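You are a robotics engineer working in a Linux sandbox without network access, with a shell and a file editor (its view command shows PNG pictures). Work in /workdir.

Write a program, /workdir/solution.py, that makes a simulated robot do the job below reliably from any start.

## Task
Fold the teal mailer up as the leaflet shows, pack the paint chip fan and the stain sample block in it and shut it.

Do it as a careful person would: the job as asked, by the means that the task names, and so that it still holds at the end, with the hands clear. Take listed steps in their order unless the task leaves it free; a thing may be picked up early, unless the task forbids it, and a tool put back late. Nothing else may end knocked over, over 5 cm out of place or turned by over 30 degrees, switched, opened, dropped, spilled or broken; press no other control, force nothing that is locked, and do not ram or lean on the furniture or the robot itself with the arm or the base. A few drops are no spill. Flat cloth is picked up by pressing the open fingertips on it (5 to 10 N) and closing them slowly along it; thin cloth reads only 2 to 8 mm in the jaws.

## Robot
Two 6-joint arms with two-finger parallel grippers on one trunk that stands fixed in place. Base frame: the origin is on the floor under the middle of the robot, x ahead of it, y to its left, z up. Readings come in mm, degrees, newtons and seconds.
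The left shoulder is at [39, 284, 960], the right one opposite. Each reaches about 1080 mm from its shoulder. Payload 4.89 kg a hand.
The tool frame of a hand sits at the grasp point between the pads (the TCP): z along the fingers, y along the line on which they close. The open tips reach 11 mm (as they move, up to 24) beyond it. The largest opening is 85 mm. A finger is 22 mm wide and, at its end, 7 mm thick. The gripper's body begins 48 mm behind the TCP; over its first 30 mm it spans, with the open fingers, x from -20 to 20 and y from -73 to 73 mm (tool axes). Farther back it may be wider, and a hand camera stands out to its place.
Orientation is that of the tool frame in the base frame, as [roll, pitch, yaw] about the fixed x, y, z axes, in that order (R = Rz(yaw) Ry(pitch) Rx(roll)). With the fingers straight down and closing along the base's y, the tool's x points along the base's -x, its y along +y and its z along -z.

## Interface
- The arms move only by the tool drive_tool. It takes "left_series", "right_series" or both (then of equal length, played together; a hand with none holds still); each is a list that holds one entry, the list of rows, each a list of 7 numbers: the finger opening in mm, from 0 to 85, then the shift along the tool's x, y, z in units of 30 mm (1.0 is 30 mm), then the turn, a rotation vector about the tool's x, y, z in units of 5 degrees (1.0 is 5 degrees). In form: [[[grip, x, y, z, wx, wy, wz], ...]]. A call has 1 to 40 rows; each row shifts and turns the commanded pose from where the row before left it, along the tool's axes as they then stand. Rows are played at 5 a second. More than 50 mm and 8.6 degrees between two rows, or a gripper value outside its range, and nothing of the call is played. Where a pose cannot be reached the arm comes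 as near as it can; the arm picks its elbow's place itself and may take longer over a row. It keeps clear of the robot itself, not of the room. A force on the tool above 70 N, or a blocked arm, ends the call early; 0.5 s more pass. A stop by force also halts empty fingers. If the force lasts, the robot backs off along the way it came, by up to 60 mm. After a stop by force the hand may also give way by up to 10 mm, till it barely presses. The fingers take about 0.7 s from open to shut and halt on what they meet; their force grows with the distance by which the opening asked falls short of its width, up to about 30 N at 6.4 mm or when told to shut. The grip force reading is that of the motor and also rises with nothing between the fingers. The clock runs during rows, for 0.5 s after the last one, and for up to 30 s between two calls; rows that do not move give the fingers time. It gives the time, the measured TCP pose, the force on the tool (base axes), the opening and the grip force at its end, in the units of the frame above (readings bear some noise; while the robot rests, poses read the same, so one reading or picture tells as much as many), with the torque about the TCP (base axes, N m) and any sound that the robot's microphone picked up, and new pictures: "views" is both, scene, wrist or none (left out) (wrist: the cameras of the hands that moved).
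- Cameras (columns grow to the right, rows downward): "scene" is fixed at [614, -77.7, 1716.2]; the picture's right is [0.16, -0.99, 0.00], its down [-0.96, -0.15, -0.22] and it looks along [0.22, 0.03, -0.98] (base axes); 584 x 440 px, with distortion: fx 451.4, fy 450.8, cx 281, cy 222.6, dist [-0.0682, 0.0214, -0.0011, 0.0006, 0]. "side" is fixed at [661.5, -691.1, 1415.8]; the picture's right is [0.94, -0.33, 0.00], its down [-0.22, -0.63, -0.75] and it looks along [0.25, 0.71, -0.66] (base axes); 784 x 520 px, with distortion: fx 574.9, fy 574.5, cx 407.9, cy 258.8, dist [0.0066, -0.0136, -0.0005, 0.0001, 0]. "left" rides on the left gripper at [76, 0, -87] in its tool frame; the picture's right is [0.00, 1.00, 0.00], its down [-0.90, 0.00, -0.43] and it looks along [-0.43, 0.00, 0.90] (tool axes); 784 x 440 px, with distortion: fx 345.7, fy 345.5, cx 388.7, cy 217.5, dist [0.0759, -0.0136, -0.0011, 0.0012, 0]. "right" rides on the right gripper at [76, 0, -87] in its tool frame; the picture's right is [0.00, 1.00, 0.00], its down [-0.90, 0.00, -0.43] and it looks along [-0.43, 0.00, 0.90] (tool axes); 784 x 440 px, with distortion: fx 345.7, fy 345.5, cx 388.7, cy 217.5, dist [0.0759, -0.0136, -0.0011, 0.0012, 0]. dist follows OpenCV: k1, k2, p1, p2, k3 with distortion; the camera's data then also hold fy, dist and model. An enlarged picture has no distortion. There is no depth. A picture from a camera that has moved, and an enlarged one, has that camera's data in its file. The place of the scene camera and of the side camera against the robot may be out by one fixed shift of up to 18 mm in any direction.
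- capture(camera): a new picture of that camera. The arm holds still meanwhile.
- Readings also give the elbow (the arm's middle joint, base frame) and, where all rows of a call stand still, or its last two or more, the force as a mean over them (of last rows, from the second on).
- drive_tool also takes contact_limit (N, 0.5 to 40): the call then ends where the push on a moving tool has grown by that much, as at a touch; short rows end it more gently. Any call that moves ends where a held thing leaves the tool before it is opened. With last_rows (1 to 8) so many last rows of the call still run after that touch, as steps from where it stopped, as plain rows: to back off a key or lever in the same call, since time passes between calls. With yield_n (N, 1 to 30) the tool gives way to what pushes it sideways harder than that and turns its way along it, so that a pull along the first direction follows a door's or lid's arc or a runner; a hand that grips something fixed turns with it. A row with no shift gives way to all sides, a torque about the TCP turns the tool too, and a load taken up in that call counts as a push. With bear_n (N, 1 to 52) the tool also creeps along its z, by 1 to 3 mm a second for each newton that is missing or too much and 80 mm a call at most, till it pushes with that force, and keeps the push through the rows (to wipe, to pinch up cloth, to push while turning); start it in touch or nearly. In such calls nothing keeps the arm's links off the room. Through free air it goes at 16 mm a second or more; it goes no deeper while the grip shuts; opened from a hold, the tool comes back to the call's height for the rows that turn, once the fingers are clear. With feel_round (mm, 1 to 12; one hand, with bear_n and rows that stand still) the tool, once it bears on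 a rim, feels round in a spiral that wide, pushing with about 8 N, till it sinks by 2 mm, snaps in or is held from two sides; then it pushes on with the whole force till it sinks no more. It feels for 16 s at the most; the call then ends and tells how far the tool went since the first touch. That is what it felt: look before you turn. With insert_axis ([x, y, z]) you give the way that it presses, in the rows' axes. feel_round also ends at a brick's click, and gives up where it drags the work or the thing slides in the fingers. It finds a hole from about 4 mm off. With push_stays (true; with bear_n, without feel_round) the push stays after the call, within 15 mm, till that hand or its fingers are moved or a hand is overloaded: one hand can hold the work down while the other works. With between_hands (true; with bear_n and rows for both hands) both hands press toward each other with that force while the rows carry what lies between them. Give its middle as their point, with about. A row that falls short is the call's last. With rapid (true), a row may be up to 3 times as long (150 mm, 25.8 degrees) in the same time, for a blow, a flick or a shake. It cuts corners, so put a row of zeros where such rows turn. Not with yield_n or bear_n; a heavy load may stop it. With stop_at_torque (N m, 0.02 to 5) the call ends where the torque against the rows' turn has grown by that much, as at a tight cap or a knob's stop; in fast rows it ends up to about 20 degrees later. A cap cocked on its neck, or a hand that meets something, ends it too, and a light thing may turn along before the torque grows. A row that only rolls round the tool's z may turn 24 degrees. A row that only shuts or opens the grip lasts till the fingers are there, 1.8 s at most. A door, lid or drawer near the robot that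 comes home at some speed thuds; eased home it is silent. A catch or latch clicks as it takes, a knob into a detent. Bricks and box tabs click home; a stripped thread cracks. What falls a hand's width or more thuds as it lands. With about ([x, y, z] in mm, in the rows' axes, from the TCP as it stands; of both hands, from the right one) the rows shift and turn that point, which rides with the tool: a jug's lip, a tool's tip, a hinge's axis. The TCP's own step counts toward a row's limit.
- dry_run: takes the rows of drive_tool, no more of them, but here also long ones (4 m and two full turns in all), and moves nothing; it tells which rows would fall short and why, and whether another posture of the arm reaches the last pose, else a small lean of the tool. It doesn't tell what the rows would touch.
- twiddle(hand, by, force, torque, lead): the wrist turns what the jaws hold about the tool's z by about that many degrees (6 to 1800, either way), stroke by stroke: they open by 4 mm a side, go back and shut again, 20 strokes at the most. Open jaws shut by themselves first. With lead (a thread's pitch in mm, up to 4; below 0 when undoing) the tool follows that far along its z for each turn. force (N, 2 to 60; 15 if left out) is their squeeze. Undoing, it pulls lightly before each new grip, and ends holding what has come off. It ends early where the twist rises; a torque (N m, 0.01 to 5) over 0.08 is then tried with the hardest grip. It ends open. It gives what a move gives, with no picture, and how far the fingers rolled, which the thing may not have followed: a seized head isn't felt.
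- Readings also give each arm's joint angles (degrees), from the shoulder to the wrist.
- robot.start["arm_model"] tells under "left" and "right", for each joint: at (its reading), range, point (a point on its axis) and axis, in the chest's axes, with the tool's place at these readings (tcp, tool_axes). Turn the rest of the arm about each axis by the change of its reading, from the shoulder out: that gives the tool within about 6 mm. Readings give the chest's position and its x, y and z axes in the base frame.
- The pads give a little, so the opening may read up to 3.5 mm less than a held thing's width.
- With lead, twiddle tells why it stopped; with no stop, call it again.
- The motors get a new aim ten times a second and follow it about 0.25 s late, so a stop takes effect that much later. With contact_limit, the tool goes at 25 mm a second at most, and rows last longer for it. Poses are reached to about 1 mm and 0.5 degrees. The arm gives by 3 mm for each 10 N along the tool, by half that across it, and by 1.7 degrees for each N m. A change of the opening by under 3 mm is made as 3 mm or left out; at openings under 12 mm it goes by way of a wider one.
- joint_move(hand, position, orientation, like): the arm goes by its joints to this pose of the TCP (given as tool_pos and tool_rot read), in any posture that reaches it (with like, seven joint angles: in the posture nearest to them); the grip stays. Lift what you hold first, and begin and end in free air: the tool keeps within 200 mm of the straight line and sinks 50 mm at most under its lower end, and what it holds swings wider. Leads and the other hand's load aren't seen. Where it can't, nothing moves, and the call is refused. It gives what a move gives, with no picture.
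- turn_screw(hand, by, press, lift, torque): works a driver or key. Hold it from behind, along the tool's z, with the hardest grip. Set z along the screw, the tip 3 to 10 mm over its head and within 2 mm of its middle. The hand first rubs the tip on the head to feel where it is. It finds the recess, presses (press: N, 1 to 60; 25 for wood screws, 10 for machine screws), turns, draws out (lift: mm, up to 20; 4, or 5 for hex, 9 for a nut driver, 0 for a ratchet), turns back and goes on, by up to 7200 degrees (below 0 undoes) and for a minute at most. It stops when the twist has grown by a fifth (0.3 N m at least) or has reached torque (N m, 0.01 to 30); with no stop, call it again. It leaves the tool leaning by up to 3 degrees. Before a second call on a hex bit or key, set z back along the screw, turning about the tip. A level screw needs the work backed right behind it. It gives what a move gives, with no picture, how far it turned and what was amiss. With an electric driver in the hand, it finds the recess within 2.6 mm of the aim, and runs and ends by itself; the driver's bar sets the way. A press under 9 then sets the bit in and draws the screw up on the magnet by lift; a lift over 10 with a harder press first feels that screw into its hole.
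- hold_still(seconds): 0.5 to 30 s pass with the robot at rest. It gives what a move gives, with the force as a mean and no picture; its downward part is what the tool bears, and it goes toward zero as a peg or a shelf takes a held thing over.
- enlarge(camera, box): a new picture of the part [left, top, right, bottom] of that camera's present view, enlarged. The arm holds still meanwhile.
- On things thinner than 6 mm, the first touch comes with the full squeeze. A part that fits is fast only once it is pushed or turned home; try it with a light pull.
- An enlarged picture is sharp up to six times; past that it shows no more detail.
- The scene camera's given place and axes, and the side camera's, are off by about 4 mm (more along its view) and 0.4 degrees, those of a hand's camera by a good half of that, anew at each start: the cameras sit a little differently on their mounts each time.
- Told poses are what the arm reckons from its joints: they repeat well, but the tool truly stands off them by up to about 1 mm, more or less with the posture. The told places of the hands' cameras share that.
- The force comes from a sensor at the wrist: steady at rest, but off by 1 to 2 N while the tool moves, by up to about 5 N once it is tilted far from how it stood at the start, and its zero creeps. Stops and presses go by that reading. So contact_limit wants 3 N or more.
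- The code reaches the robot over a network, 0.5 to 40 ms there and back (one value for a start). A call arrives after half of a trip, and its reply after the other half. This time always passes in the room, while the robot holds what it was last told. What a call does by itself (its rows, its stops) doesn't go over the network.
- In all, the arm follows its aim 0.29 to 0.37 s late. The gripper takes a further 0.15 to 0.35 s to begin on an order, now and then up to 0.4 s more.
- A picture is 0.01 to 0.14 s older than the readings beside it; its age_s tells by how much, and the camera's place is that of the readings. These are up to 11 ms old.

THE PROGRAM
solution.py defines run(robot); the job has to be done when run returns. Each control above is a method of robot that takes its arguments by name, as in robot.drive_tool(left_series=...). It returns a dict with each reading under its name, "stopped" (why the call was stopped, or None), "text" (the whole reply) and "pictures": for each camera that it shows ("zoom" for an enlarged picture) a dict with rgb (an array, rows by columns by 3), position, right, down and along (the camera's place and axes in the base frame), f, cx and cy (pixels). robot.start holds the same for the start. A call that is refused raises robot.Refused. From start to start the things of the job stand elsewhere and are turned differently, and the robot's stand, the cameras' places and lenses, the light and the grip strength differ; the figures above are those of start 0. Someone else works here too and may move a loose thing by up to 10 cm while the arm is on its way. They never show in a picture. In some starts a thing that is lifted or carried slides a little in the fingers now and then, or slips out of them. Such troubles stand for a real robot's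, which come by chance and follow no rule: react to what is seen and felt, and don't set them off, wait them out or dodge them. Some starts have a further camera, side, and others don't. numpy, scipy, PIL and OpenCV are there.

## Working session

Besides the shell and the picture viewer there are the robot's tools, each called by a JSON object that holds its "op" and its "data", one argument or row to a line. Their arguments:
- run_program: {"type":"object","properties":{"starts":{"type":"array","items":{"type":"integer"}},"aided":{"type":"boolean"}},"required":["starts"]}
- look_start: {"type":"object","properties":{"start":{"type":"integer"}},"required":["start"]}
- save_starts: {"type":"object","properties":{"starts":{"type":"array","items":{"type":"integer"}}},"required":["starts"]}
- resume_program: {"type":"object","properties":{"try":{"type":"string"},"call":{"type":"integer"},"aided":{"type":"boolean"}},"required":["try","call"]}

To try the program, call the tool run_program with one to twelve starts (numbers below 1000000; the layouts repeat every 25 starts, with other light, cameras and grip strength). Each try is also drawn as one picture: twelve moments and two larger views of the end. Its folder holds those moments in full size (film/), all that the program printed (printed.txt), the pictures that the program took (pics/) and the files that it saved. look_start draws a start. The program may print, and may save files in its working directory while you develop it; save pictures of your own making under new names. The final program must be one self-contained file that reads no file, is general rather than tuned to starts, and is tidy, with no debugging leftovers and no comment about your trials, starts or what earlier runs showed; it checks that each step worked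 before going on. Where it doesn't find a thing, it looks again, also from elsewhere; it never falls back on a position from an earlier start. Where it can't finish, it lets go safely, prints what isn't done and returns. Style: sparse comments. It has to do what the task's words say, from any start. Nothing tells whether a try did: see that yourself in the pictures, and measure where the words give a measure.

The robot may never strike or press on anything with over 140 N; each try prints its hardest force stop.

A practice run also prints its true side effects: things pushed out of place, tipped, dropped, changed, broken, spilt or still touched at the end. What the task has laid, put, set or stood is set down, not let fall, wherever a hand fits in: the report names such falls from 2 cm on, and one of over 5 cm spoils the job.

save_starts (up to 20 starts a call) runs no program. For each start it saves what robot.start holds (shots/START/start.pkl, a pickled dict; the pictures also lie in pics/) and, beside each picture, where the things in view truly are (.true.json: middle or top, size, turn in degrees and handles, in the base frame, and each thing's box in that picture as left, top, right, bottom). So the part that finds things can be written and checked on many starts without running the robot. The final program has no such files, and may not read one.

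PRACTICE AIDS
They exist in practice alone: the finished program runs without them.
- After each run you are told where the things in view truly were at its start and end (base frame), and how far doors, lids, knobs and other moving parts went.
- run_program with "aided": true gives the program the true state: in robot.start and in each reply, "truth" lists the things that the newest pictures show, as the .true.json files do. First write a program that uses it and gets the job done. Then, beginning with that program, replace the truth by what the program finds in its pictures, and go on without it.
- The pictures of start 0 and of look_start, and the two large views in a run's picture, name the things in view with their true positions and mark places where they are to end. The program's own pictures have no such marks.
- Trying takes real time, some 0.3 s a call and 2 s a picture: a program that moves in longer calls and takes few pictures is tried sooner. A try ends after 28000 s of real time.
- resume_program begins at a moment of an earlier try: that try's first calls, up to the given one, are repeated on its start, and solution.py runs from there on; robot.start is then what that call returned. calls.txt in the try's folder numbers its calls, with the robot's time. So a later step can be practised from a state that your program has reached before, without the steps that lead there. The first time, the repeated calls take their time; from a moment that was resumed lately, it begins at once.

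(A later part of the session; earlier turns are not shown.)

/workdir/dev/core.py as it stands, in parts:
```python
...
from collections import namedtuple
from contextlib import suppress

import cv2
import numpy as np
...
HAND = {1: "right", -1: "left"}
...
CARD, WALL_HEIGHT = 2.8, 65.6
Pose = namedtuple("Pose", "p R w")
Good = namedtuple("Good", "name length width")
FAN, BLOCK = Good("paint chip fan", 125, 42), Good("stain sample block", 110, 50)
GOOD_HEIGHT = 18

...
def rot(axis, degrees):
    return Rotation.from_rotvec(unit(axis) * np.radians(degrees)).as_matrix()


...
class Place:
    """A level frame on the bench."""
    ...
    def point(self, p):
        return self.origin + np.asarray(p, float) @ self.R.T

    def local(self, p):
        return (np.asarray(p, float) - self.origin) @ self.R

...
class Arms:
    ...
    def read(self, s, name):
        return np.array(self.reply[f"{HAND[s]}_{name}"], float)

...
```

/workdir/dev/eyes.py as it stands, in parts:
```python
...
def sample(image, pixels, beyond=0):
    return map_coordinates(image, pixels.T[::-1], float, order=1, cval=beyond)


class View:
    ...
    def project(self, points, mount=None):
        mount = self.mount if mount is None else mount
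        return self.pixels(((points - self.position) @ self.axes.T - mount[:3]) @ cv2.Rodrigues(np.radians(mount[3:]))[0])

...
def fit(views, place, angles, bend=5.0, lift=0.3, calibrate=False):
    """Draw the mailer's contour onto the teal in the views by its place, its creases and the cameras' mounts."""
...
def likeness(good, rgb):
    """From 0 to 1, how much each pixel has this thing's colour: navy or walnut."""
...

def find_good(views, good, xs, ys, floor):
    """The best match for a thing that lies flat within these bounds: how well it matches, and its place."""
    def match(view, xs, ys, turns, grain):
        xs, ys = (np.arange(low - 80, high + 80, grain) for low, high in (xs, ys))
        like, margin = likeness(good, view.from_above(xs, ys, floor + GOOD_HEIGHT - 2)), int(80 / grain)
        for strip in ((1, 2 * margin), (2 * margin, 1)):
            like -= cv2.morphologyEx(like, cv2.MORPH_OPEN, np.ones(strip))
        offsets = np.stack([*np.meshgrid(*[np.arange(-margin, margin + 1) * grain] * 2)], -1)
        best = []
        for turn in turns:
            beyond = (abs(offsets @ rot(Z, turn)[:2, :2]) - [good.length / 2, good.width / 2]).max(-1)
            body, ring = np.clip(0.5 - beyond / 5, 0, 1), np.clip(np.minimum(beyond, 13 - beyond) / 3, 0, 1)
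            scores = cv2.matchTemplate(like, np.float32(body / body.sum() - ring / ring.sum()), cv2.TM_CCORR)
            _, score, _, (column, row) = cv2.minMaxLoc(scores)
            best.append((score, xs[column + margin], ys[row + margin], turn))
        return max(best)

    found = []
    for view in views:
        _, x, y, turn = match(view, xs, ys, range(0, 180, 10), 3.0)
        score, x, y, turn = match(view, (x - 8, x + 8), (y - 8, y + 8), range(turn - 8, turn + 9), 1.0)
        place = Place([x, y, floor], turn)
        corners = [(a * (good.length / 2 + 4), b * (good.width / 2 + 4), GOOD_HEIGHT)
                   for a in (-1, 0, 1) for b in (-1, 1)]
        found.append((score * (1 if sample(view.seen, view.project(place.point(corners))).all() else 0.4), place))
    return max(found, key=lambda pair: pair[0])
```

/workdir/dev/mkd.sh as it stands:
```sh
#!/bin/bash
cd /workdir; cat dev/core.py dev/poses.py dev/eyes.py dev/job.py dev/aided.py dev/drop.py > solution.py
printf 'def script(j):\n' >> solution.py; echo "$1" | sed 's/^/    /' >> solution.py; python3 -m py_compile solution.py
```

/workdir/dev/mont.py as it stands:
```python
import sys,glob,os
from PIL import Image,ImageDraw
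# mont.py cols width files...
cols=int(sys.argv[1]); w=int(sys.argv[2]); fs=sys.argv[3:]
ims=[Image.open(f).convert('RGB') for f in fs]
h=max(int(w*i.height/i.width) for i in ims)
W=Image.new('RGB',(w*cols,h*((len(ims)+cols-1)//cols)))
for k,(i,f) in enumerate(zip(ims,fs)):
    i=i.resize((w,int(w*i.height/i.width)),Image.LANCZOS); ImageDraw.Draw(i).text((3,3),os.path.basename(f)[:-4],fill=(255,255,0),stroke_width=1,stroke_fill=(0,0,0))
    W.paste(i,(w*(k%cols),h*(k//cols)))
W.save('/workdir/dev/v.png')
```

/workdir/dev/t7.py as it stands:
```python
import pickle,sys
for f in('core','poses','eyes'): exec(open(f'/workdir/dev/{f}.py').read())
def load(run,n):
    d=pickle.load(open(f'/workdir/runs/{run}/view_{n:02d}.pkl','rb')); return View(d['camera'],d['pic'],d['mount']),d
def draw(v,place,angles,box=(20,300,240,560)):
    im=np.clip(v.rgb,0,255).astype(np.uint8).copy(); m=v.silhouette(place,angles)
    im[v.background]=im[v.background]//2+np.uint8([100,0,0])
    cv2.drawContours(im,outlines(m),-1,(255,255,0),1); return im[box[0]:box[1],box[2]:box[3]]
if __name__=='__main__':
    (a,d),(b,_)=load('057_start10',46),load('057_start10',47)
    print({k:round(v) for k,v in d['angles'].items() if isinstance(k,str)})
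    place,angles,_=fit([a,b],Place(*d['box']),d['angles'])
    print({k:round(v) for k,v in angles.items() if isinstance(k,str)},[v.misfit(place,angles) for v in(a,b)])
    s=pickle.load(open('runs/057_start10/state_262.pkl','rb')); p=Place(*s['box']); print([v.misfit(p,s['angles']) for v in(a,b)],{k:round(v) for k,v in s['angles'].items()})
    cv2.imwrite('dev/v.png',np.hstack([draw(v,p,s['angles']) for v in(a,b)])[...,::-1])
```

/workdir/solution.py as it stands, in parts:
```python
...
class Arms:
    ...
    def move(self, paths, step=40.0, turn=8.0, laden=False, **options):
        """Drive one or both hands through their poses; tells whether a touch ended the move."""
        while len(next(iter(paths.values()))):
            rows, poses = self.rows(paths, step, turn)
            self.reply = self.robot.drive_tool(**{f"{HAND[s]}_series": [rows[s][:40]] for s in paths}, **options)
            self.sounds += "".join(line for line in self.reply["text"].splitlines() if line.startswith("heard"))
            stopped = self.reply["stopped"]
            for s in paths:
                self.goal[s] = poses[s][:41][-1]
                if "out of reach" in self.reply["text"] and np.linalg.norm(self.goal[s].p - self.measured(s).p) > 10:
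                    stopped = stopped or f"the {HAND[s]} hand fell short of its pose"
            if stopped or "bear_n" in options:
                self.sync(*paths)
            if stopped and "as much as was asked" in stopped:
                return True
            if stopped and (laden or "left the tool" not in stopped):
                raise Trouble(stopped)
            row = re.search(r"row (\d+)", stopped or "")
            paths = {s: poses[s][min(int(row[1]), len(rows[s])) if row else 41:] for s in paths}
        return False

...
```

View /workdir/dev/v.png

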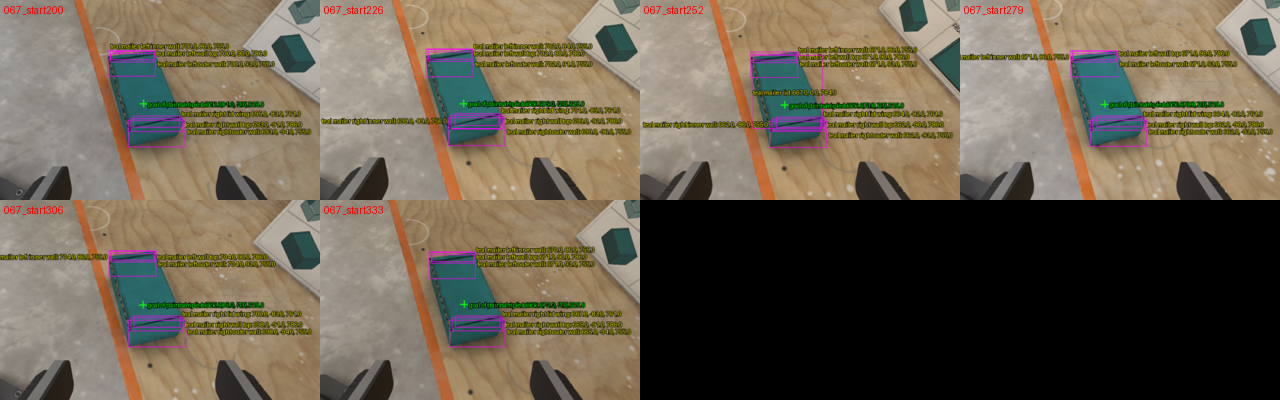

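{"op": "run_program", "data": {
  "starts": [360,387,413,440,466,498]
}}

```text
start 360: the program ran to its end; ended at 509 s after 202 calls; force stops 0; side effects: none; picture: runs/068_start360/film.png
truly, at the start (base frame, mm): teal mailer middle [774.0, 62.0, 723.0], turned -134.0 degrees; paint chip fan middle [819.0, 309.0, 731.0], turned -158.0 degrees; teal mailer inside top [777.0, 60.0, 725.0], turned -134.0 degrees; stain sample block middle [723.0, -354.0, 731.0], turned -129.0 degrees; teal mailer right inner wall middle [639.0, -77.0, 723.0], turned to -0.0 degrees (shut 90.0, open 0.0); teal mailer front wall middle [715.0, 120.0, 723.0], turned to 0.0 degrees (shut 90.0, open 0.0); teal mailer right wall top middle [663.0, -52.0, 723.0], turned to -0.0 degrees (shut 90.0, open 0.0); teal mailer right front ear middle [637.0, 38.0, 723.0], turned to -0.0 degrees (shut 90.0, open 0.0); teal mailer left front ear middle [794.0, 200.0, 723.0], turned to -0.0 degrees (shut 90.0, open 0.0); teal mailer right outer wall middle [687.0, -27.0, 723.0], turned to -0.0 degrees (shut 90.0, open 0.0); teal mailer right back ear middle [754.0, -75.0, 723.0], turned to 0.0 degrees (shut 90.0, open 0.0); teal mailer right lid wing middle [819.0, -128.0, 723.0], turned to 0.0 degrees (shut 90.0, open 0.0); teal mailer left outer wall middle [861.0, 152.0, 723.0], turned to -0.0 degrees (shut 90.0, open 0.0); teal mailer left wall top middle [886.0, 177.0, 723.0], turned to -0.0 degrees (shut 90.0, open 0.0); teal mailer left inner wall middle [909.0, 201.0, 723.0], turned to -0.0 degrees (shut 90.0, open 0.0); teal mailer back wall middle [834.0, 4.0, 723.0], turned to -0.0 degrees (shut 90.0, open 0.0)
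truly, at the end (base frame, mm): teal mailer middle [702.0, 8.0, 723.0], turned -90.0 degrees; paint chip fan middle [713.0, 70.0, 775.0], turned -90.0 degrees; teal mailer inside top [706.0, 8.0, 725.0], turned -90.0 degrees; stain sample block middle [723.0, -354.0, 731.0], turned -129.0 degrees; teal mailer left lid wing middle [770.0, 114.0, 833.0], turned to 0.0 degrees (shut 90.0, open 0.0); teal mailer right lid wing middle [769.0, -96.0, 834.0], turned to 6.2 degrees (shut 90.0, open 0.0); teal mailer left wall top middle [701.0, 98.0, 786.0], turned to 94.2 degrees (shut 90.0, open 0.0); teal mailer right wall top middle [702.0, -82.0, 786.0], turned to 93.2 degrees (shut 90.0, open 0.0); teal mailer left front ear middle [672.0, 98.0, 754.0], turned to 89.4 degrees (shut 90.0, open 0.0); teal mailer right front ear middle [673.0, -82.0, 754.0], turned to 89.4 degrees (shut 90.0, open 0.0); teal mailer left outer wall middle [701.0, 102.0, 755.0], turned to 89.6 degrees (shut 90.0, open 0.0); teal mailer right outer wall middle [702.0, -85.0, 755.0], turned to 89.6 degrees (shut 90.0, open 0.0); teal mailer left inner wall middle [701.0, 95.0, 755.0], turned to 85.1 degrees (shut 90.0, open 0.0); teal mailer right inner wall middle [702.0, -78.0, 755.0], turned to 86.1 degrees (shut 90.0, open 0.0); teal mailer left back ear middle [730.0, 98.0, 754.0], turned to 89.4 degrees (shut 90.0, open 0.0); teal mailer right back ear middle [731.0, -82.0, 754.0], turned to 89.4 degrees (shut 90.0, open 0.0)
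truly, parts that move: teal mailer right inner wall turns from 90 (shut) to 0 (open) degrees: -0 at the start, -1.3 to 104.9 on the way, 86.1 at the end; teal mailer front wall turns from 90 (shut) to 0 (open) degrees: 0 at the start, 0 to 127.9 on the way, 89.3 at the end; teal mailer right wall top turns from 90 (shut) to 0 (open) degrees: -0 at the start, -1.2 to 98.9 on the way, 93.2 at the end; teal mailer right front ear turns from 90 (shut) to 0 (open) degrees: -0 at the start, -0 to 127.1 on the way, 89.4 at the end; teal mailer left front ear turns from 90 (shut) to 0 (open) degrees: -0 at the start, -0 to 169.5 on the way, 89.4 at the end; teal mailer right outer wall turns from 90 (shut) to 0 (open) degrees: -0 at the start, -0.7 to 90.4 on the way, 89.6 at the end; teal mailer right back ear turns from 90 (shut) to 0 (open) degrees: 0 at the start, -12.9 to 128.6 on the way, 89.4 at the end; teal mailer right lid wing turns from 90 (shut) to 0 (open) degrees: 0 at the start, 0 to 29.3 on the way, 6.2 at the end
Not done: could not pack the paint chip fan (the fingers landed on something beside the paint chip fan); the steps after that are left undone.

start 387: the program ran to its end; ended at 725 s after 262 calls; force stops 0; side effects: none; picture: runs/068_start387/film.png
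truly, at the start (base frame, mm): teal mailer middle [711.0, 101.0, 723.0], turned -55.0 degrees; paint chip fan middle [657.0, 430.0, 731.0], turned 172.0 degrees; teal mailer inside top [714.0, 103.0, 725.0], turned -55.0 degrees; stain sample block middle [826.0, -190.0, 731.0], turned 38.0 degrees; teal mailer left inner wall middle [600.0, 260.0, 723.0], turned to -0.0 degrees (shut 90.0, open 0.0); teal mailer left wall top middle [619.0, 232.0, 723.0], turned to -0.0 degrees (shut 90.0, open 0.0); teal mailer left back ear middle [713.0, 240.0, 723.0], turned to 0.0 degrees (shut 90.0, open 0.0); teal mailer left outer wall middle [639.0, 204.0, 723.0], turned to -0.0 degrees (shut 90.0, open 0.0); teal mailer left lid wing middle [786.0, 281.0, 723.0], turned to 0.0 degrees (shut 90.0, open 0.0); teal mailer left front ear middle [579.0, 147.0, 723.0], turned to -0.0 degrees (shut 90.0, open 0.0); teal mailer right front ear middle [708.0, -38.0, 723.0], turned to -0.0 degrees (shut 90.0, open 0.0); teal mailer back wall middle [779.0, 148.0, 723.0], turned to -0.0 degrees (shut 90.0, open 0.0); teal mailer lid middle [846.0, 195.0, 723.0], turned to -0.0 degrees (shut 90.0, open 0.0); teal mailer front wall middle [643.0, 54.0, 723.0], turned to 0.0 degrees (shut 90.0, open 0.0); teal mailer tuck flap middle [910.0, 239.0, 723.0], turned to -0.0 degrees (shut 90.0, open 0.0); teal mailer right wall top middle [802.0, -30.0, 723.0], turned to -0.0 degrees (shut 90.0, open 0.0)
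truly, at the end (base frame, mm): teal mailer middle [669.0, 0.0, 723.0], turned -91.0 degrees; paint chip fan middle [666.0, 2.0, 734.0], turned 88.0 degrees; stain sample block middle [665.0, -2.0, 751.0], turned 89.0 degrees; teal mailer left wall top middle [671.0, 90.0, 786.0], turned to 93.5 degrees (shut 90.0, open 0.0); teal mailer right wall top middle [667.0, -90.0, 786.0], turned to 92.9 degrees (shut 90.0, open 0.0); teal mailer left front ear middle [642.0, 91.0, 754.0], turned to 89.4 degrees (shut 90.0, open 0.0); teal mailer left outer wall middle [671.0, 93.0, 755.0], turned to 89.6 degrees (shut 90.0, open 0.0); teal mailer left lid wing middle [673.0, 82.0, 761.0], turned to 89.0 degrees (shut 90.0, open 0.0); teal mailer left inner wall middle [671.0, 86.0, 755.0], turned to 85.8 degrees (shut 90.0, open 0.0); teal mailer right outer wall middle [667.0, -94.0, 755.0], turned to 89.6 degrees (shut 90.0, open 0.0); teal mailer right lid wing middle [669.0, -83.0, 761.0], turned to 89.0 degrees (shut 90.0, open 0.0); teal mailer right inner wall middle [667.0, -87.0, 756.0], turned to 86.5 degrees (shut 90.0, open 0.0); teal mailer left back ear middle [700.0, 89.0, 753.0], turned to 89.5 degrees (shut 90.0, open 0.0); teal mailer right back ear middle [695.0, -91.0, 753.0], turned to 89.5 degrees (shut 90.0, open 0.0); teal mailer lid middle [669.0, 0.0, 784.0], turned to 91.5 degrees (shut 90.0, open 0.0); teal mailer front wall middle [617.0, 1.0, 755.0], turned to 89.3 degrees (shut 90.0, open 0.0)
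truly, parts that move: teal mailer left inner wall turns from 90 (shut) to 0 (open) degrees: -0 at the start, -0.9 to 107.7 on the way, 85.8 at the end; teal mailer left wall top turns from 90 (shut) to 0 (open) degrees: -0 at the start, -0.9 to 99.5 on the way, 93.5 at the end; teal mailer left back ear turns from 90 (shut) to 0 (open) degrees: 0 at the start, -9.4 to 170.4 on the way, 89.5 at the end; teal mailer left outer wall turns from 90 (shut) to 0 (open) degrees: -0 at the start, -1.4 to 90.4 on the way, 89.6 at the end; teal mailer left lid wing turns from 90 (shut) to 0 (open) degrees: 0 at the start, 0 to 171.5 on the way, 89 at the end; teal mailer left front ear turns from 90 (shut) to 0 (open) degrees: -0 at the start, -0 to 168.7 on the way, 89.4 at the end; teal mailer right front ear turns from 90 (shut) to 0 (open) degrees: -0 at the start, -0 to 127.1 on the way, 89.4 at the end; teal mailer back wall turns from 90 (shut) to 0 (open) degrees: -0 at the start, -0 to 140.2 on the way, 91.1 at the end
Done: the mailer is folded, packed and shut.

start 413: the program ran to its end; ended at 721 s after 262 calls; force stops 0; side effects: none; picture: runs/068_start413/film.png
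truly, at the start (base frame, mm): teal mailer middle [760.0, 0.0, 723.0], turned -101.0 degrees; paint chip fan middle [800.0, 293.0, 731.0], turned -37.0 degrees; teal mailer inside top [764.0, -1.0, 725.0], turned -101.0 degrees; stain sample block middle [787.0, -381.0, 731.0], turned 10.0 degrees; teal mailer right inner wall middle [722.0, -190.0, 723.0], turned to -0.0 degrees (shut 90.0, open 0.0); teal mailer right wall top middle [729.0, -157.0, 723.0], turned to -0.0 degrees (shut 90.0, open 0.0); teal mailer right outer wall middle [736.0, -123.0, 723.0], turned to -0.0 degrees (shut 90.0, open 0.0); teal mailer right front ear middle [658.0, -95.0, 723.0], turned to -0.0 degrees (shut 90.0, open 0.0); teal mailer right back ear middle [818.0, -127.0, 723.0], turned to 0.0 degrees (shut 90.0, open 0.0); teal mailer left inner wall middle [798.0, 190.0, 723.0], turned to -0.0 degrees (shut 90.0, open 0.0); teal mailer left front ear middle [702.0, 126.0, 723.0], turned to -0.0 degrees (shut 90.0, open 0.0); teal mailer left wall top middle [791.0, 157.0, 723.0], turned to -0.0 degrees (shut 90.0, open 0.0); teal mailer left outer wall middle [784.0, 122.0, 723.0], turned to -0.0 degrees (shut 90.0, open 0.0); teal mailer right lid wing middle [901.0, -135.0, 723.0], turned to 0.0 degrees (shut 90.0, open 0.0); teal mailer front wall middle [679.0, 16.0, 723.0], turned to 0.0 degrees (shut 90.0, open 0.0); teal mailer left back ear middle [862.0, 94.0, 723.0], turned to 0.0 degrees (shut 90.0, open 0.0)
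truly, at the end (base frame, mm): teal mailer middle [668.0, -2.0, 723.0], turned -92.0 degrees; paint chip fan middle [666.0, -4.0, 734.0], turned -92.0 degrees; teal mailer inside top [672.0, -2.0, 725.0], turned -92.0 degrees; teal mailer left wall top middle [671.0, 88.0, 786.0], turned to 93.2 degrees (shut 90.0, open 0.0); teal mailer right wall top middle [665.0, -92.0, 786.0], turned to 92.0 degrees (shut 90.0, open 0.0); teal mailer left front ear middle [642.0, 89.0, 754.0], turned to 89.4 degrees (shut 90.0, open 0.0); teal mailer left outer wall middle [671.0, 92.0, 755.0], turned to 89.6 degrees (shut 90.0, open 0.0); teal mailer left lid wing middle [672.0, 81.0, 761.0], turned to 89.0 degrees (shut 90.0, open 0.0); teal mailer right front ear middle [636.0, -91.0, 754.0], turned to 89.4 degrees (shut 90.0, open 0.0); teal mailer left inner wall middle [671.0, 85.0, 755.0], turned to 86.1 degrees (shut 90.0, open 0.0); teal mailer right outer wall middle [665.0, -95.0, 755.0], turned to 89.6 degrees (shut 90.0, open 0.0); teal mailer right lid wing middle [667.0, -84.0, 761.0], turned to 89.0 degrees (shut 90.0, open 0.0); teal mailer right inner wall middle [665.0, -88.0, 756.0], turned to 87.3 degrees (shut 90.0, open 0.0); teal mailer left back ear middle [699.0, 87.0, 753.0], turned to 89.5 degrees (shut 90.0, open 0.0); teal mailer lid middle [668.0, -2.0, 784.0], turned to 91.5 degrees (shut 90.0, open 0.0); teal mailer front wall middle [616.0, 0.0, 755.0], turned to 89.3 degrees (shut 90.0, open 0.0)
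truly, parts that move: teal mailer right inner wall turns from 90 (shut) to 0 (open) degrees: -0 at the start, -1.2 to 108.7 on the way, 87.3 at the end; teal mailer right wall top turns from 90 (shut) to 0 (open) degrees: -0 at the start, -1 to 98.4 on the way, 92 at the end; teal mailer right outer wall turns from 90 (shut) to 0 (open) degrees: -0 at the start, -1 to 90.4 on the way, 89.6 at the end; teal mailer right front ear turns from 90 (shut) to 0 (open) degrees: -0 at the start, -0 to 125.3 on the way, 89.4 at the end; teal mailer right back ear turns from 90 (shut) to 0 (open) degrees: 0 at the start, -11.7 to 125.8 on the way, 89.5 at the end; teal mailer left inner wall turns from 90 (shut) to 0 (open) degrees: -0 at the start, -1.2 to 108.8 on the way, 86.1 at the end; teal mailer left front ear turns from 90 (shut) to 0 (open) degrees: -0 at the start, -0 to 168.4 on the way, 89.4 at the end; teal mailer left wall top turns from 90 (shut) to 0 (open) degrees: -0 at the start, -1.1 to 99.5 on the way, 93.2 at the end
Done: the mailer is folded, packed and shut.

start 440: the program ran to its end; ended at 802 s after 299 calls; force stops 1, the hardest at 70 N; side effects: none; picture: runs/068_start440/film.png
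truly, at the start (base frame, mm): teal mailer middle [798.0, 17.0, 723.0], turned 22.0 degrees; paint chip fan middle [690.0, 387.0, 731.0], turned 155.0 degrees; teal mailer inside top [797.0, 20.0, 725.0], turned 22.0 degrees; stain sample block middle [839.0, -242.0, 731.0], turned 131.0 degrees; teal mailer tuck flap middle [707.0, 241.0, 723.0], turned to -0.0 degrees (shut 90.0, open 0.0); teal mailer left inner wall middle [618.0, -56.0, 723.0], turned to -0.0 degrees (shut 90.0, open 0.0); teal mailer left lid wing middle [639.0, 129.0, 723.0], turned to 0.0 degrees (shut 90.0, open 0.0); teal mailer left front ear middle [724.0, -101.0, 723.0], turned to -0.0 degrees (shut 90.0, open 0.0); teal mailer left wall top middle [650.0, -43.0, 723.0], turned to -0.0 degrees (shut 90.0, open 0.0); teal mailer lid middle [736.0, 169.0, 723.0], turned to -0.0 degrees (shut 90.0, open 0.0); teal mailer left outer wall middle [682.0, -30.0, 723.0], turned to -0.0 degrees (shut 90.0, open 0.0); teal mailer right lid wing middle [834.0, 208.0, 723.0], turned to 0.0 degrees (shut 90.0, open 0.0); teal mailer left back ear middle [663.0, 50.0, 723.0], turned to 0.0 degrees (shut 90.0, open 0.0); teal mailer back wall middle [767.0, 94.0, 723.0], turned to -0.0 degrees (shut 90.0, open 0.0); teal mailer front wall middle [829.0, -60.0, 723.0], turned to 0.0 degrees (shut 90.0, open 0.0); teal mailer right back ear middle [872.0, 135.0, 723.0], turned to 0.0 degrees (shut 90.0, open 0.0)
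truly, at the end (base frame, mm): teal mailer middle [663.0, -2.0, 723.0], turned -91.0 degrees; paint chip fan middle [660.0, 0.0, 734.0], turned 89.0 degrees; teal mailer inside top [667.0, -2.0, 725.0], turned -91.0 degrees; stain sample block middle [659.0, -3.0, 751.0], turned 89.0 degrees; teal mailer left wall top middle [665.0, 88.0, 786.0], turned to 91.6 degrees (shut 90.0, open 0.0); teal mailer right wall top middle [661.0, -92.0, 786.0], turned to 91.7 degrees (shut 90.0, open 0.0); teal mailer left front ear middle [636.0, 89.0, 754.0], turned to 89.4 degrees (shut 90.0, open 0.0); teal mailer right front ear middle [631.0, -91.0, 754.0], turned to 89.4 degrees (shut 90.0, open 0.0); teal mailer left outer wall middle [665.0, 91.0, 755.0], turned to 89.6 degrees (shut 90.0, open 0.0); teal mailer left lid wing middle [666.0, 80.0, 761.0], turned to 89.0 degrees (shut 90.0, open 0.0); teal mailer left inner wall middle [665.0, 84.0, 756.0], turned to 87.8 degrees (shut 90.0, open 0.0); teal mailer right outer wall middle [661.0, -96.0, 755.0], turned to 89.6 degrees (shut 90.0, open 0.0); teal mailer right lid wing middle [662.0, -84.0, 761.0], turned to 89.0 degrees (shut 90.0, open 0.0); teal mailer right inner wall middle [661.0, -88.0, 756.0], turned to 87.7 degrees (shut 90.0, open 0.0); teal mailer left back ear middle [693.0, 87.0, 753.0], turned to 89.5 degrees (shut 90.0, open 0.0); teal mailer right back ear middle [689.0, -93.0, 753.0], turned to 89.5 degrees (shut 90.0, open 0.0)
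truly, parts that move: teal mailer tuck flap turns from 90 (shut) to 0 (open) degrees: -0 at the start, -0 to 112.7 on the way, 88.1 at the end; teal mailer left inner wall turns from 90 (shut) to 0 (open) degrees: -0 at the start, -0.5 to 109.9 on the way, 87.8 at the end; teal mailer left lid wing turns from 90 (shut) to 0 (open) degrees: 0 at the start, 0 to 171.7 on the way, 89 at the end; teal mailer left front ear turns from 90 (shut) to 0 (open) degrees: -0 at the start, -0 to 171.9 on the way, 89.4 at the end; teal mailer left wall top turns from 90 (shut) to 0 (open) degrees: -0 at the start, -0.4 to 93.1 on the way, 91.6 at the end; teal mailer lid turns from 90 (shut) to 0 (open) degrees: -0 at the start, -46.2 to 91.5 on the way, 91.5 at the end; teal mailer left outer wall turns from 90 (shut) to 0 (open) degrees: -0 at the start, -0.7 to 90.4 on the way, 89.6 at the end; teal mailer right lid wing turns from 90 (shut) to 0 (open) degrees: 0 at the start, 0 to 172 on the way, 89 at the end
Done: the mailer is folded, packed and shut.

start 466: the program ran to its end; ended at 735 s after 273 calls; force stops 0; side effects: none; picture: runs/068_start466/film.png
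truly, at the start (base frame, mm): teal mailer middle [762.0, 54.0, 723.0], turned -121.0 degrees; paint chip fan middle [877.0, 365.0, 731.0], turned 127.0 degrees; teal mailer inside top [765.0, 52.0, 725.0], turned -121.0 degrees; stain sample block middle [759.0, -284.0, 731.0], turned -60.0 degrees; teal mailer left front ear middle [749.0, 192.0, 723.0], turned to -0.0 degrees (shut 90.0, open 0.0); teal mailer left inner wall middle [860.0, 221.0, 723.0], turned to -0.0 degrees (shut 90.0, open 0.0); teal mailer left wall top middle [843.0, 192.0, 723.0], turned to -0.0 degrees (shut 90.0, open 0.0); teal mailer left outer wall middle [825.0, 162.0, 723.0], turned to -0.0 degrees (shut 90.0, open 0.0); teal mailer front wall middle [690.0, 96.0, 723.0], turned to 0.0 degrees (shut 90.0, open 0.0); teal mailer right inner wall middle [663.0, -113.0, 723.0], turned to -0.0 degrees (shut 90.0, open 0.0); teal mailer right lid wing middle [849.0, -120.0, 723.0], turned to 0.0 degrees (shut 90.0, open 0.0); teal mailer right wall top middle [680.0, -84.0, 723.0], turned to -0.0 degrees (shut 90.0, open 0.0); teal mailer right back ear middle [774.0, -84.0, 723.0], turned to 0.0 degrees (shut 90.0, open 0.0); teal mailer right outer wall middle [698.0, -54.0, 723.0], turned to -0.0 degrees (shut 90.0, open 0.0); teal mailer left back ear middle [889.0, 109.0, 723.0], turned to 0.0 degrees (shut 90.0, open 0.0); teal mailer right front ear middle [634.0, -1.0, 723.0], turned to -0.0 degrees (shut 90.0, open 0.0)
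truly, at the end (base frame, mm): teal mailer middle [699.0, -1.0, 723.0], turned -92.0 degrees; paint chip fan middle [696.0, 1.0, 734.0], turned 88.0 degrees; stain sample block middle [696.0, 3.0, 751.0], turned 89.0 degrees; teal mailer left wall top middle [702.0, 90.0, 786.0], turned to 92.8 degrees (shut 90.0, open 0.0); teal mailer right wall top middle [697.0, -91.0, 786.0], turned to 93.0 degrees (shut 90.0, open 0.0); teal mailer left front ear middle [673.0, 90.0, 754.0], turned to 89.4 degrees (shut 90.0, open 0.0); teal mailer right front ear middle [667.0, -90.0, 754.0], turned to 89.4 degrees (shut 90.0, open 0.0); teal mailer left outer wall middle [702.0, 93.0, 755.0], turned to 89.6 degrees (shut 90.0, open 0.0); teal mailer left lid wing middle [703.0, 82.0, 761.0], turned to 89.0 degrees (shut 90.0, open 0.0); teal mailer left inner wall middle [702.0, 86.0, 756.0], turned to 86.5 degrees (shut 90.0, open 0.0); teal mailer right outer wall middle [697.0, -94.0, 755.0], turned to 89.6 degrees (shut 90.0, open 0.0); teal mailer right lid wing middle [698.0, -83.0, 761.0], turned to 89.0 degrees (shut 90.0, open 0.0); teal mailer right inner wall middle [697.0, -87.0, 755.0], turned to 86.4 degrees (shut 90.0, open 0.0); teal mailer left back ear middle [730.0, 89.0, 753.0], turned to 89.5 degrees (shut 90.0, open 0.0); teal mailer lid middle [700.0, -1.0, 784.0], turned to 91.5 degrees (shut 90.0, open 0.0); teal mailer front wall middle [647.0, 1.0, 755.0], turned to 89.3 degrees (shut 90.0, open 0.0)
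truly, parts that move: teal mailer left front ear turns from 90 (shut) to 0 (open) degrees: -0 at the start, -0 to 167.7 on the way, 89.4 at the end; teal mailer left inner wall turns from 90 (shut) to 0 (open) degrees: -0 at the start, -1.3 to 107.9 on the way, 86.5 at the end; teal mailer left wall top turns from 90 (shut) to 0 (open) degrees: -0 at the start, -1.2 to 99.3 on the way, 92.8 at the end; teal mailer left outer wall turns from 90 (shut) to 0 (open) degrees: -0 at the start, -0 to 90.4 on the way, 89.6 at the end; teal mailer front wall turns from 90 (shut) to 0 (open) degrees: 0 at the start, 0 to 127.6 on the way, 89.3 at the end; teal mailer right inner wall turns from 90 (shut) to 0 (open) degrees: -0 at the start, -1 to 107.6 on the way, 86.4 at the end; teal mailer right lid wing turns from 90 (shut) to 0 (open) degrees: 0 at the start, 0 to 171.4 on the way, 89 at the end; teal mailer right wall top turns from 90 (shut) to 0 (open) degrees: -0 at the start, -1 to 98.8 on the way, 93 at the end
Done: the mailer is folded, packed and shut.

start 498: the program ran to its end; ended at 700 s after 263 calls; force stops 0; side effects: none; picture: runs/068_start498/film.png
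truly, at the start (base frame, mm): teal mailer middle [791.0, -69.0, 723.0], turned -9.0 degrees; paint chip fan middle [885.0, 329.0, 731.0], turned -126.0 degrees; teal mailer inside top [792.0, -65.0, 725.0], turned -9.0 degrees; stain sample block middle [832.0, -322.0, 731.0], turned -10.0 degrees; teal mailer left front ear middle [667.0, -131.0, 723.0], turned to -0.0 degrees (shut 90.0, open 0.0); teal mailer left lid wing middle [714.0, 110.0, 723.0], turned to 0.0 degrees (shut 90.0, open 0.0); teal mailer front wall middle [778.0, -151.0, 723.0], turned to 0.0 degrees (shut 90.0, open 0.0); teal mailer left back ear middle [693.0, 30.0, 723.0], turned to 0.0 degrees (shut 90.0, open 0.0); teal mailer left wall top middle [633.0, -43.0, 723.0], turned to -0.0 degrees (shut 90.0, open 0.0); teal mailer left inner wall middle [600.0, -38.0, 723.0], turned to -0.0 degrees (shut 90.0, open 0.0); teal mailer left outer wall middle [668.0, -49.0, 723.0], turned to -0.0 degrees (shut 90.0, open 0.0); teal mailer tuck flap middle [830.0, 170.0, 723.0], turned to -0.0 degrees (shut 90.0, open 0.0); teal mailer lid middle [818.0, 93.0, 723.0], turned to -0.0 degrees (shut 90.0, open 0.0); teal mailer right front ear middle [889.0, -168.0, 723.0], turned to -0.0 degrees (shut 90.0, open 0.0)
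truly, at the end (base frame, mm): teal mailer middle [700.0, -1.0, 723.0], turned -93.0 degrees; paint chip fan middle [696.0, -1.0, 734.0], turned -94.0 degrees; teal mailer inside top [704.0, -1.0, 725.0], turned -93.0 degrees; stain sample block middle [696.0, -3.0, 751.0], turned -93.0 degrees; teal mailer left wall top middle [704.0, 89.0, 786.0], turned to 93.4 degrees (shut 90.0, open 0.0); teal mailer right wall top middle [696.0, -91.0, 786.0], turned to 93.1 degrees (shut 90.0, open 0.0); teal mailer left front ear middle [675.0, 91.0, 754.0], turned to 89.4 degrees (shut 90.0, open 0.0); teal mailer left outer wall middle [705.0, 93.0, 755.0], turned to 89.6 degrees (shut 90.0, open 0.0); teal mailer right front ear middle [667.0, -89.0, 754.0], turned to 89.4 degrees (shut 90.0, open 0.0); teal mailer left lid wing middle [706.0, 82.0, 761.0], turned to 89.0 degrees (shut 90.0, open 0.0); teal mailer left inner wall middle [704.0, 86.0, 755.0], turned to 86.0 degrees (shut 90.0, open 0.0); teal mailer right outer wall middle [696.0, -94.0, 755.0], turned to 89.6 degrees (shut 90.0, open 0.0); teal mailer right lid wing middle [698.0, -83.0, 761.0], turned to 89.0 degrees (shut 90.0, open 0.0); teal mailer right inner wall middle [696.0, -87.0, 755.0], turned to 86.2 degrees (shut 90.0, open 0.0); teal mailer left back ear middle [733.0, 88.0, 753.0], turned to 89.5 degrees (shut 90.0, open 0.0); teal mailer right back ear middle [724.0, -92.0, 753.0], turned to 89.5 degrees (shut 90.0, open 0.0)
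truly, parts that move: teal mailer left front ear turns from 90 (shut) to 0 (open) degrees: -0 at the start, -0 to 168.8 on the way, 89.4 at the end; teal mailer left lid wing turns from 90 (shut) to 0 (open) degrees: 0 at the start, -0.1 to 170 on the way, 89 at the end; teal mailer front wall turns from 90 (shut) to 0 (open) degrees: 0 at the start, 0 to 131.2 on the way, 89.3 at the end; teal mailer left back ear turns from 90 (shut) to 0 (open) degrees: 0 at the start, -12.2 to 168.6 on the way, 89.5 at the end; teal mailer left wall top turns from 90 (shut) to 0 (open) degrees: -0 at the start, -0.6 to 99.5 on the way, 93.4 at the end; teal mailer left inner wall turns from 90 (shut) to 0 (open) degrees: -0 at the start, -0.6 to 106.8 on the way, 86 at the end; teal mailer left outer wall turns from 90 (shut) to 0 (open) degrees: -0 at the start, -0.7 to 90.4 on the way, 89.6 at the end; teal mailer tuck flap turns from 90 (shut) to 0 (open) degrees: -0 at the start, -0 to 112.7 on the way, 88.1 at the end
Done: the mailer is folded, packed and shut.
```

```bash
cd /workdir; cp solution.py dev/final_391e.py; awk '$1>=160' runs/068_start360/calls.txt | tr '\n' ';' | sed 's/drive_tool/d/g; s/capture/C/g; s/ s / /g'; echo; ls runs/068_start360/pics | grep png | tail -14 | tr '\n' ' '; ls runs/068_start360/film | tr '\n' ' '
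```

```text
160 421.8 d;161 423.7 d;162 429.4 d;163 429.4 C;164 429.5 C;165 434.4 d;166 434.4 C;167 436.4 d;168 436.5 C;169 438.4 d;170 440.3 d;171 442.9 d;172 448.9 d;173 450.8 d;174 454.3 d;175 456.8 d;176 456.8 C;177 456.9 C;178 461.2 d;179 463.7 d;180 465.0 d;181 466.9 d;182 470.6 d;183 473.1 d;184 473.2 C;185 473.3 C;186 477.6 d;187 480.1 d;188 481.4 d;189 483.3 d;190 487.0 d;191 489.6 d;192 489.6 C;193 489.7 C;194 494.0 d;195 496.6 d;196 497.9 d;197 499.8 d;198 503.5 d;199 506.0 d;200 506.0 C;201 506.1 C;202 509.0 d;
191_right.png 192_left.png 200_right.png 201_left.png 203_left.png 205_left.png 214_right.png 215_left.png 222_right.png 223_left.png 231_right.png 232_left.png 240_right.png 241_left.png 00_0s.png 01_17s.png 02_52s.png 03_78s.png 04_110s.png 05_139s.png 06_179s.png 07_231s.png 08_287s.png 09_342s.png 10_429s.png 11_509s.png 
```

```bash
cd /workdir; P=runs/068_start360/pics; python3 dev/mont.py 2 560 $P/214_right.png $P/215_left.png $P/240_right.png $P/241_left.png
```

```text
(no output)
```

View /workdir/dev/v.png

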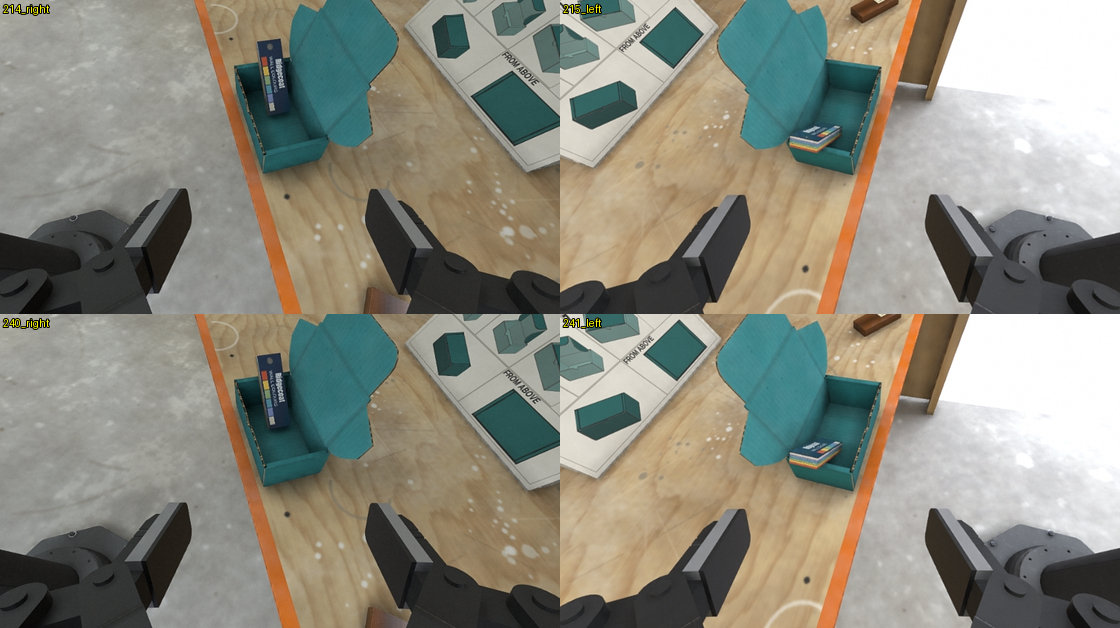

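```bash
cd /workdir; python3 - <<'E'
def sub(p,pairs):
    s=open(p).read()
    for a,b in pairs:
        assert s.count(a)==1,(p,a)
        s=s.replace(a,b)
    open(p,'w').write(s)
sub('dev/core.py',[('Good = namedtuple("Good", "name length width")\n','Good = namedtuple("Good", "name length width")\nLeaning = namedtuple("Leaning", "side R middle offset")\n'),
("from contextlib import suppress\n","from contextlib import suppress\nfrom itertools import product\n")])
sub('dev/eyes.py',[('''def find_good(views, good, xs, ys, floor):
''','''def template(good, offsets):
    """Weights for places round a thing's middle: its colour should fill the outline and end there."""
    beyond = (abs(offsets) - [good.length / 2, good.width / 2]).max(-1)
    body, ring = np.clip(0.5 - beyond / 5, 0, 1), np.clip(np.minimum(beyond, 13 - beyond) / 3, 0, 1)
    return np.float32(body / body.sum() - ring / ring.sum())


def find_good(views, good, xs, ys, floor):
'''),
('''            beyond = (abs(offsets @ rot(Z, turn)[:2, :2]) - [good.length / 2, good.width / 2]).max(-1)
            body, ring = np.clip(0.5 - beyond / 5, 0, 1), np.clip(np.minimum(beyond, 13 - beyond) / 3, 0, 1)
            scores = cv2.matchTemplate(like, np.float32(body / body.sum() - ring / ring.sum()), cv2.TM_CCORR)
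''','''            scores = cv2.matchTemplate(like, template(good, offsets @ rot(Z, turn)[:2, :2]), cv2.TM_CCORR)
''')])
open('dev/eyes.py','a').write('''

def find_leaning(views, good, tray, floor):
    """The best match for a thing that leans on a side wall; its middle lies `offset` down the slope from there."""
    grid = np.array(list(product(range(-78, 79, 3), range(-38, 39, 2), [GOOD_HEIGHT - 2])))
    weights, found = template(good, grid[:, :2]), []
    for view, (s, name) in product(views, HAND.items()):
        if view.camera != name:
            continue
        like = likeness(good, view.rgb)
        for wall, offset, turn in product(HAND, range(14, good.length // 2 + 1, 4), range(-15, 16, 5)):
            drop = WALL_HEIGHT - (floor if wall != s else 0)
            R = rot(Z, turn) @ rot(Y, s * np.degrees(np.arcsin(drop / (offset + good.length / 2))))
            for y in range(-30, 31, 2):
                middle = [wall * 90 + s * 5, y, WALL_HEIGHT] + R @ X * s * offset
                score = sample(like, view.project(tray.point(middle + grid @ R.T))) @ weights
                found.append((score, Leaning(s, R, middle, offset)))
    return max(found, key=lambda pair: pair[0])
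''')
E
cat > dev/t11.py <<'E'
import glob,time
exec(open('/workdir/dev/t7.py').read().split("if __name__")[0])
from multiprocessing import Pool
def one(a):
    run,c=a
    caps=[l.split()[0] for l in open(f'/workdir/runs/{run}/calls.txt') if 'capture' in l]
    s=pickle.load(open(f'/workdir/runs/{run}/state_{c:03d}.pkl','rb')); box=Place(*s['box'])
    return a
def views_of(run):
    ds=[(int(f[-6:-4]),pickle.load(open(f,'rb'))) for f in sorted(glob.glob(f'/workdir/runs/{run}/view_*'))]
    out=[]
    for (n,a),(m,b) in zip(ds,ds[1:]):
        if a['camera']=='right' and b['camera']=='left' and a['step'].startswith('pack') and abs(a['pic']['position'][1])>200 and a['pic']['position'][2]-a['bench']<400 and a['pic']['position'][2]-a['bench']>370: out.append((run,n))
    return out
def test(a):
    run,n=a; (v,d),(w,e)=load(run,n),load(run,n+1); good=FAN if 'fan' in d['step'] else BLOCK; floor=CARD+(18 if good is BLOCK else 0)
    T={**d['T'],**e['T']}
    if good.name not in T: return None
    box=fit([v,w],Place(*d['box']),d['angles'])[0]; t=time.time()
    sc,L=find_leaning([v,w],good,box,floor); t=time.time()-t
    fs,fp=find_good([v,w],good,*(box.origin[:2,None]+[-40,40]),d['bench']+floor)
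    c=L.middle+L.R@Z*9; tc=box.local(T[good.name]['centre'])
    return f"{run[:3]}/{n} {good.name[:5]} true {tc.round()} t{T[good.name].get('tilt')} | lean {sc:.2f} err {(c-tc).round()} t{np.degrees(np.arccos(L.R[2,2])):.0f} y{np.degrees(np.arctan2(L.R[1,0],L.R[0,0])):.0f} | flat {fs:.2f} {box.local(fp.origin)[:2].round()} {t:.1f}s"
jobs=[j for r in sys.argv[1:] for j in views_of(r)[:5]]
with Pool(4) as p: print('\n'.join(filter(None,p.map(test,jobs))))
E
python3 dev/t11.py 061_start122 062_start122 063_start122 065_start122 066_start122 060_start105
```

```text
061/3 paint true [-45.  -4.  47.] t36 | lean 0.65 err [-1.  0.  0.] t37 y0 | flat 0.42 [-46.   8.] 5.0s
061/7 stain true [ 1. -1. 39.] t32 | lean 0.34 err [-33.   3.  12.] t24 y0 | flat 0.64 [7. 2.] 3.7s
061/9 stain true [ 1. -1. 39.] t32 | lean 0.30 err [-33.   1.  12.] t24 y0 | flat 0.64 [9. 1.] 2.8s
061/11 stain true [ 2. -2. 39.] t32 | lean 0.34 err [-34.   2.  12.] t24 y0 | flat 0.65 [7. 0.] 4.0s
062/3 paint true [-38.  -6.  44.] t33 | lean 0.65 err [-1.  0.  1.] t34 y0 | flat 0.40 [-38.   6.] 5.0s
062/5 paint true [-37.  -5.  45.] t32 | lean 0.64 err [ 2. -1. -0.] t33 y0 | flat 0.34 [-35.   7.] 3.8s
062/7 paint true [-34.  -6.  43.] t31 | lean 0.57 err [ 3.  0. -0.] t31 y0 | flat 0.27 [-29.   6.] 4.5s
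062/9 paint true [-34.  -6.  44.] t31 | lean 0.48 err [-0. -0.  1.] t33 y0 | flat 0.31 [-29.   7.] 4.8s
062/11 paint true [-33.  -6.  44.] t31 | lean 0.65 err [ 2.  2. -1.] t31 y0 | flat 0.28 [-29.  -3.] 4.7s
063/3 paint true [-47.  -6.  48.] t36 | lean 0.65 err [ 1. -0. -0.] t37 y0 | flat 0.41 [-46.   6.] 3.0s
063/5 paint true [-2. -2. 12.] t0 | lean 0.22 err [ 35. -12.  31.] t31 y-15 | flat 0.58 [-0. -2.] 4.5s
063/9 stain true [49.  3. 55.] t29 | lean 0.68 err [-1. -1. -0.] t29 y0 | flat 0.49 [46. 16.] 4.9s
063/11 stain true [ 0. -3. 29.] t0 | lean 0.35 err [32. -8. 22.] t24 y-10 | flat 0.67 [ 1. -1.] 3.3s
065/3 paint true [-123.   -1.   50.] t44 | lean 0.49 err [1. 1. 0.] t45 y0 | flat 0.24 [-46.  34.] 4.4s
065/5 paint true [-123.   -2.   50.] t44 | lean 0.52 err [ 1. -0.  0.] t45 y0 | flat 0.29 [-46.  46.] 4.6s
065/7 paint true [-123.   -2.   50.] t44 | lean 0.56 err [0. 2. 0.] t45 y0 | flat 0.25 [-46.  17.] 5.0s
065/11 paint true [-55.   1.  50.] t41 | lean 0.65 err [ 2.  1. -0.] t41 y0 | flat 0.39 [-46.  11.] 4.9s
065/13 paint true [-9. -3. 13.] t0 | lean 0.24 err [37. -9. 30.] t30 y-10 | flat 0.55 [-5. -2.] 4.0s
066/3 stain true [114.  -3.  52.] t57 | lean 0.67 err [ 0. -1.  0.] t58 y0 | flat 0.21 [50. -1.] 3.7s
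066/5 stain true [114.  -4.  51.] t57 | lean 0.65 err [ 0. -2.  0.] t58 y-5 | flat 0.20 [50.  7.] 3.6s
066/7 stain true [114.  -4.  51.] t57 | lean 0.67 err [0. 0. 0.] t58 y0 | flat 0.20 [46. 15.] 3.5s
066/9 stain true [114.  -3.  51.] t57 | lean 0.68 err [ 0. -1.  0.] t58 y0 | flat 0.21 [50. -1.] 3.7s
066/13 stain true [26.  0. 29.] t0 | lean 0.36 err [15. -9. 24.] t26 y-10 | flat 0.64 [22.  1.] 3.6s
060/44 paint true [ 1. -2. 13.] t0 | lean 0.22 err [ 34. -11.  32.] t33 y-10 | flat 0.57 [ 0. -4.] 3.2s
060/48 stain true [-1. -2. 29.] t0 | lean 0.36 err [-32.  -9.  22.] t24 y10 | flat 0.66 [-3. -2.] 2.4s
```

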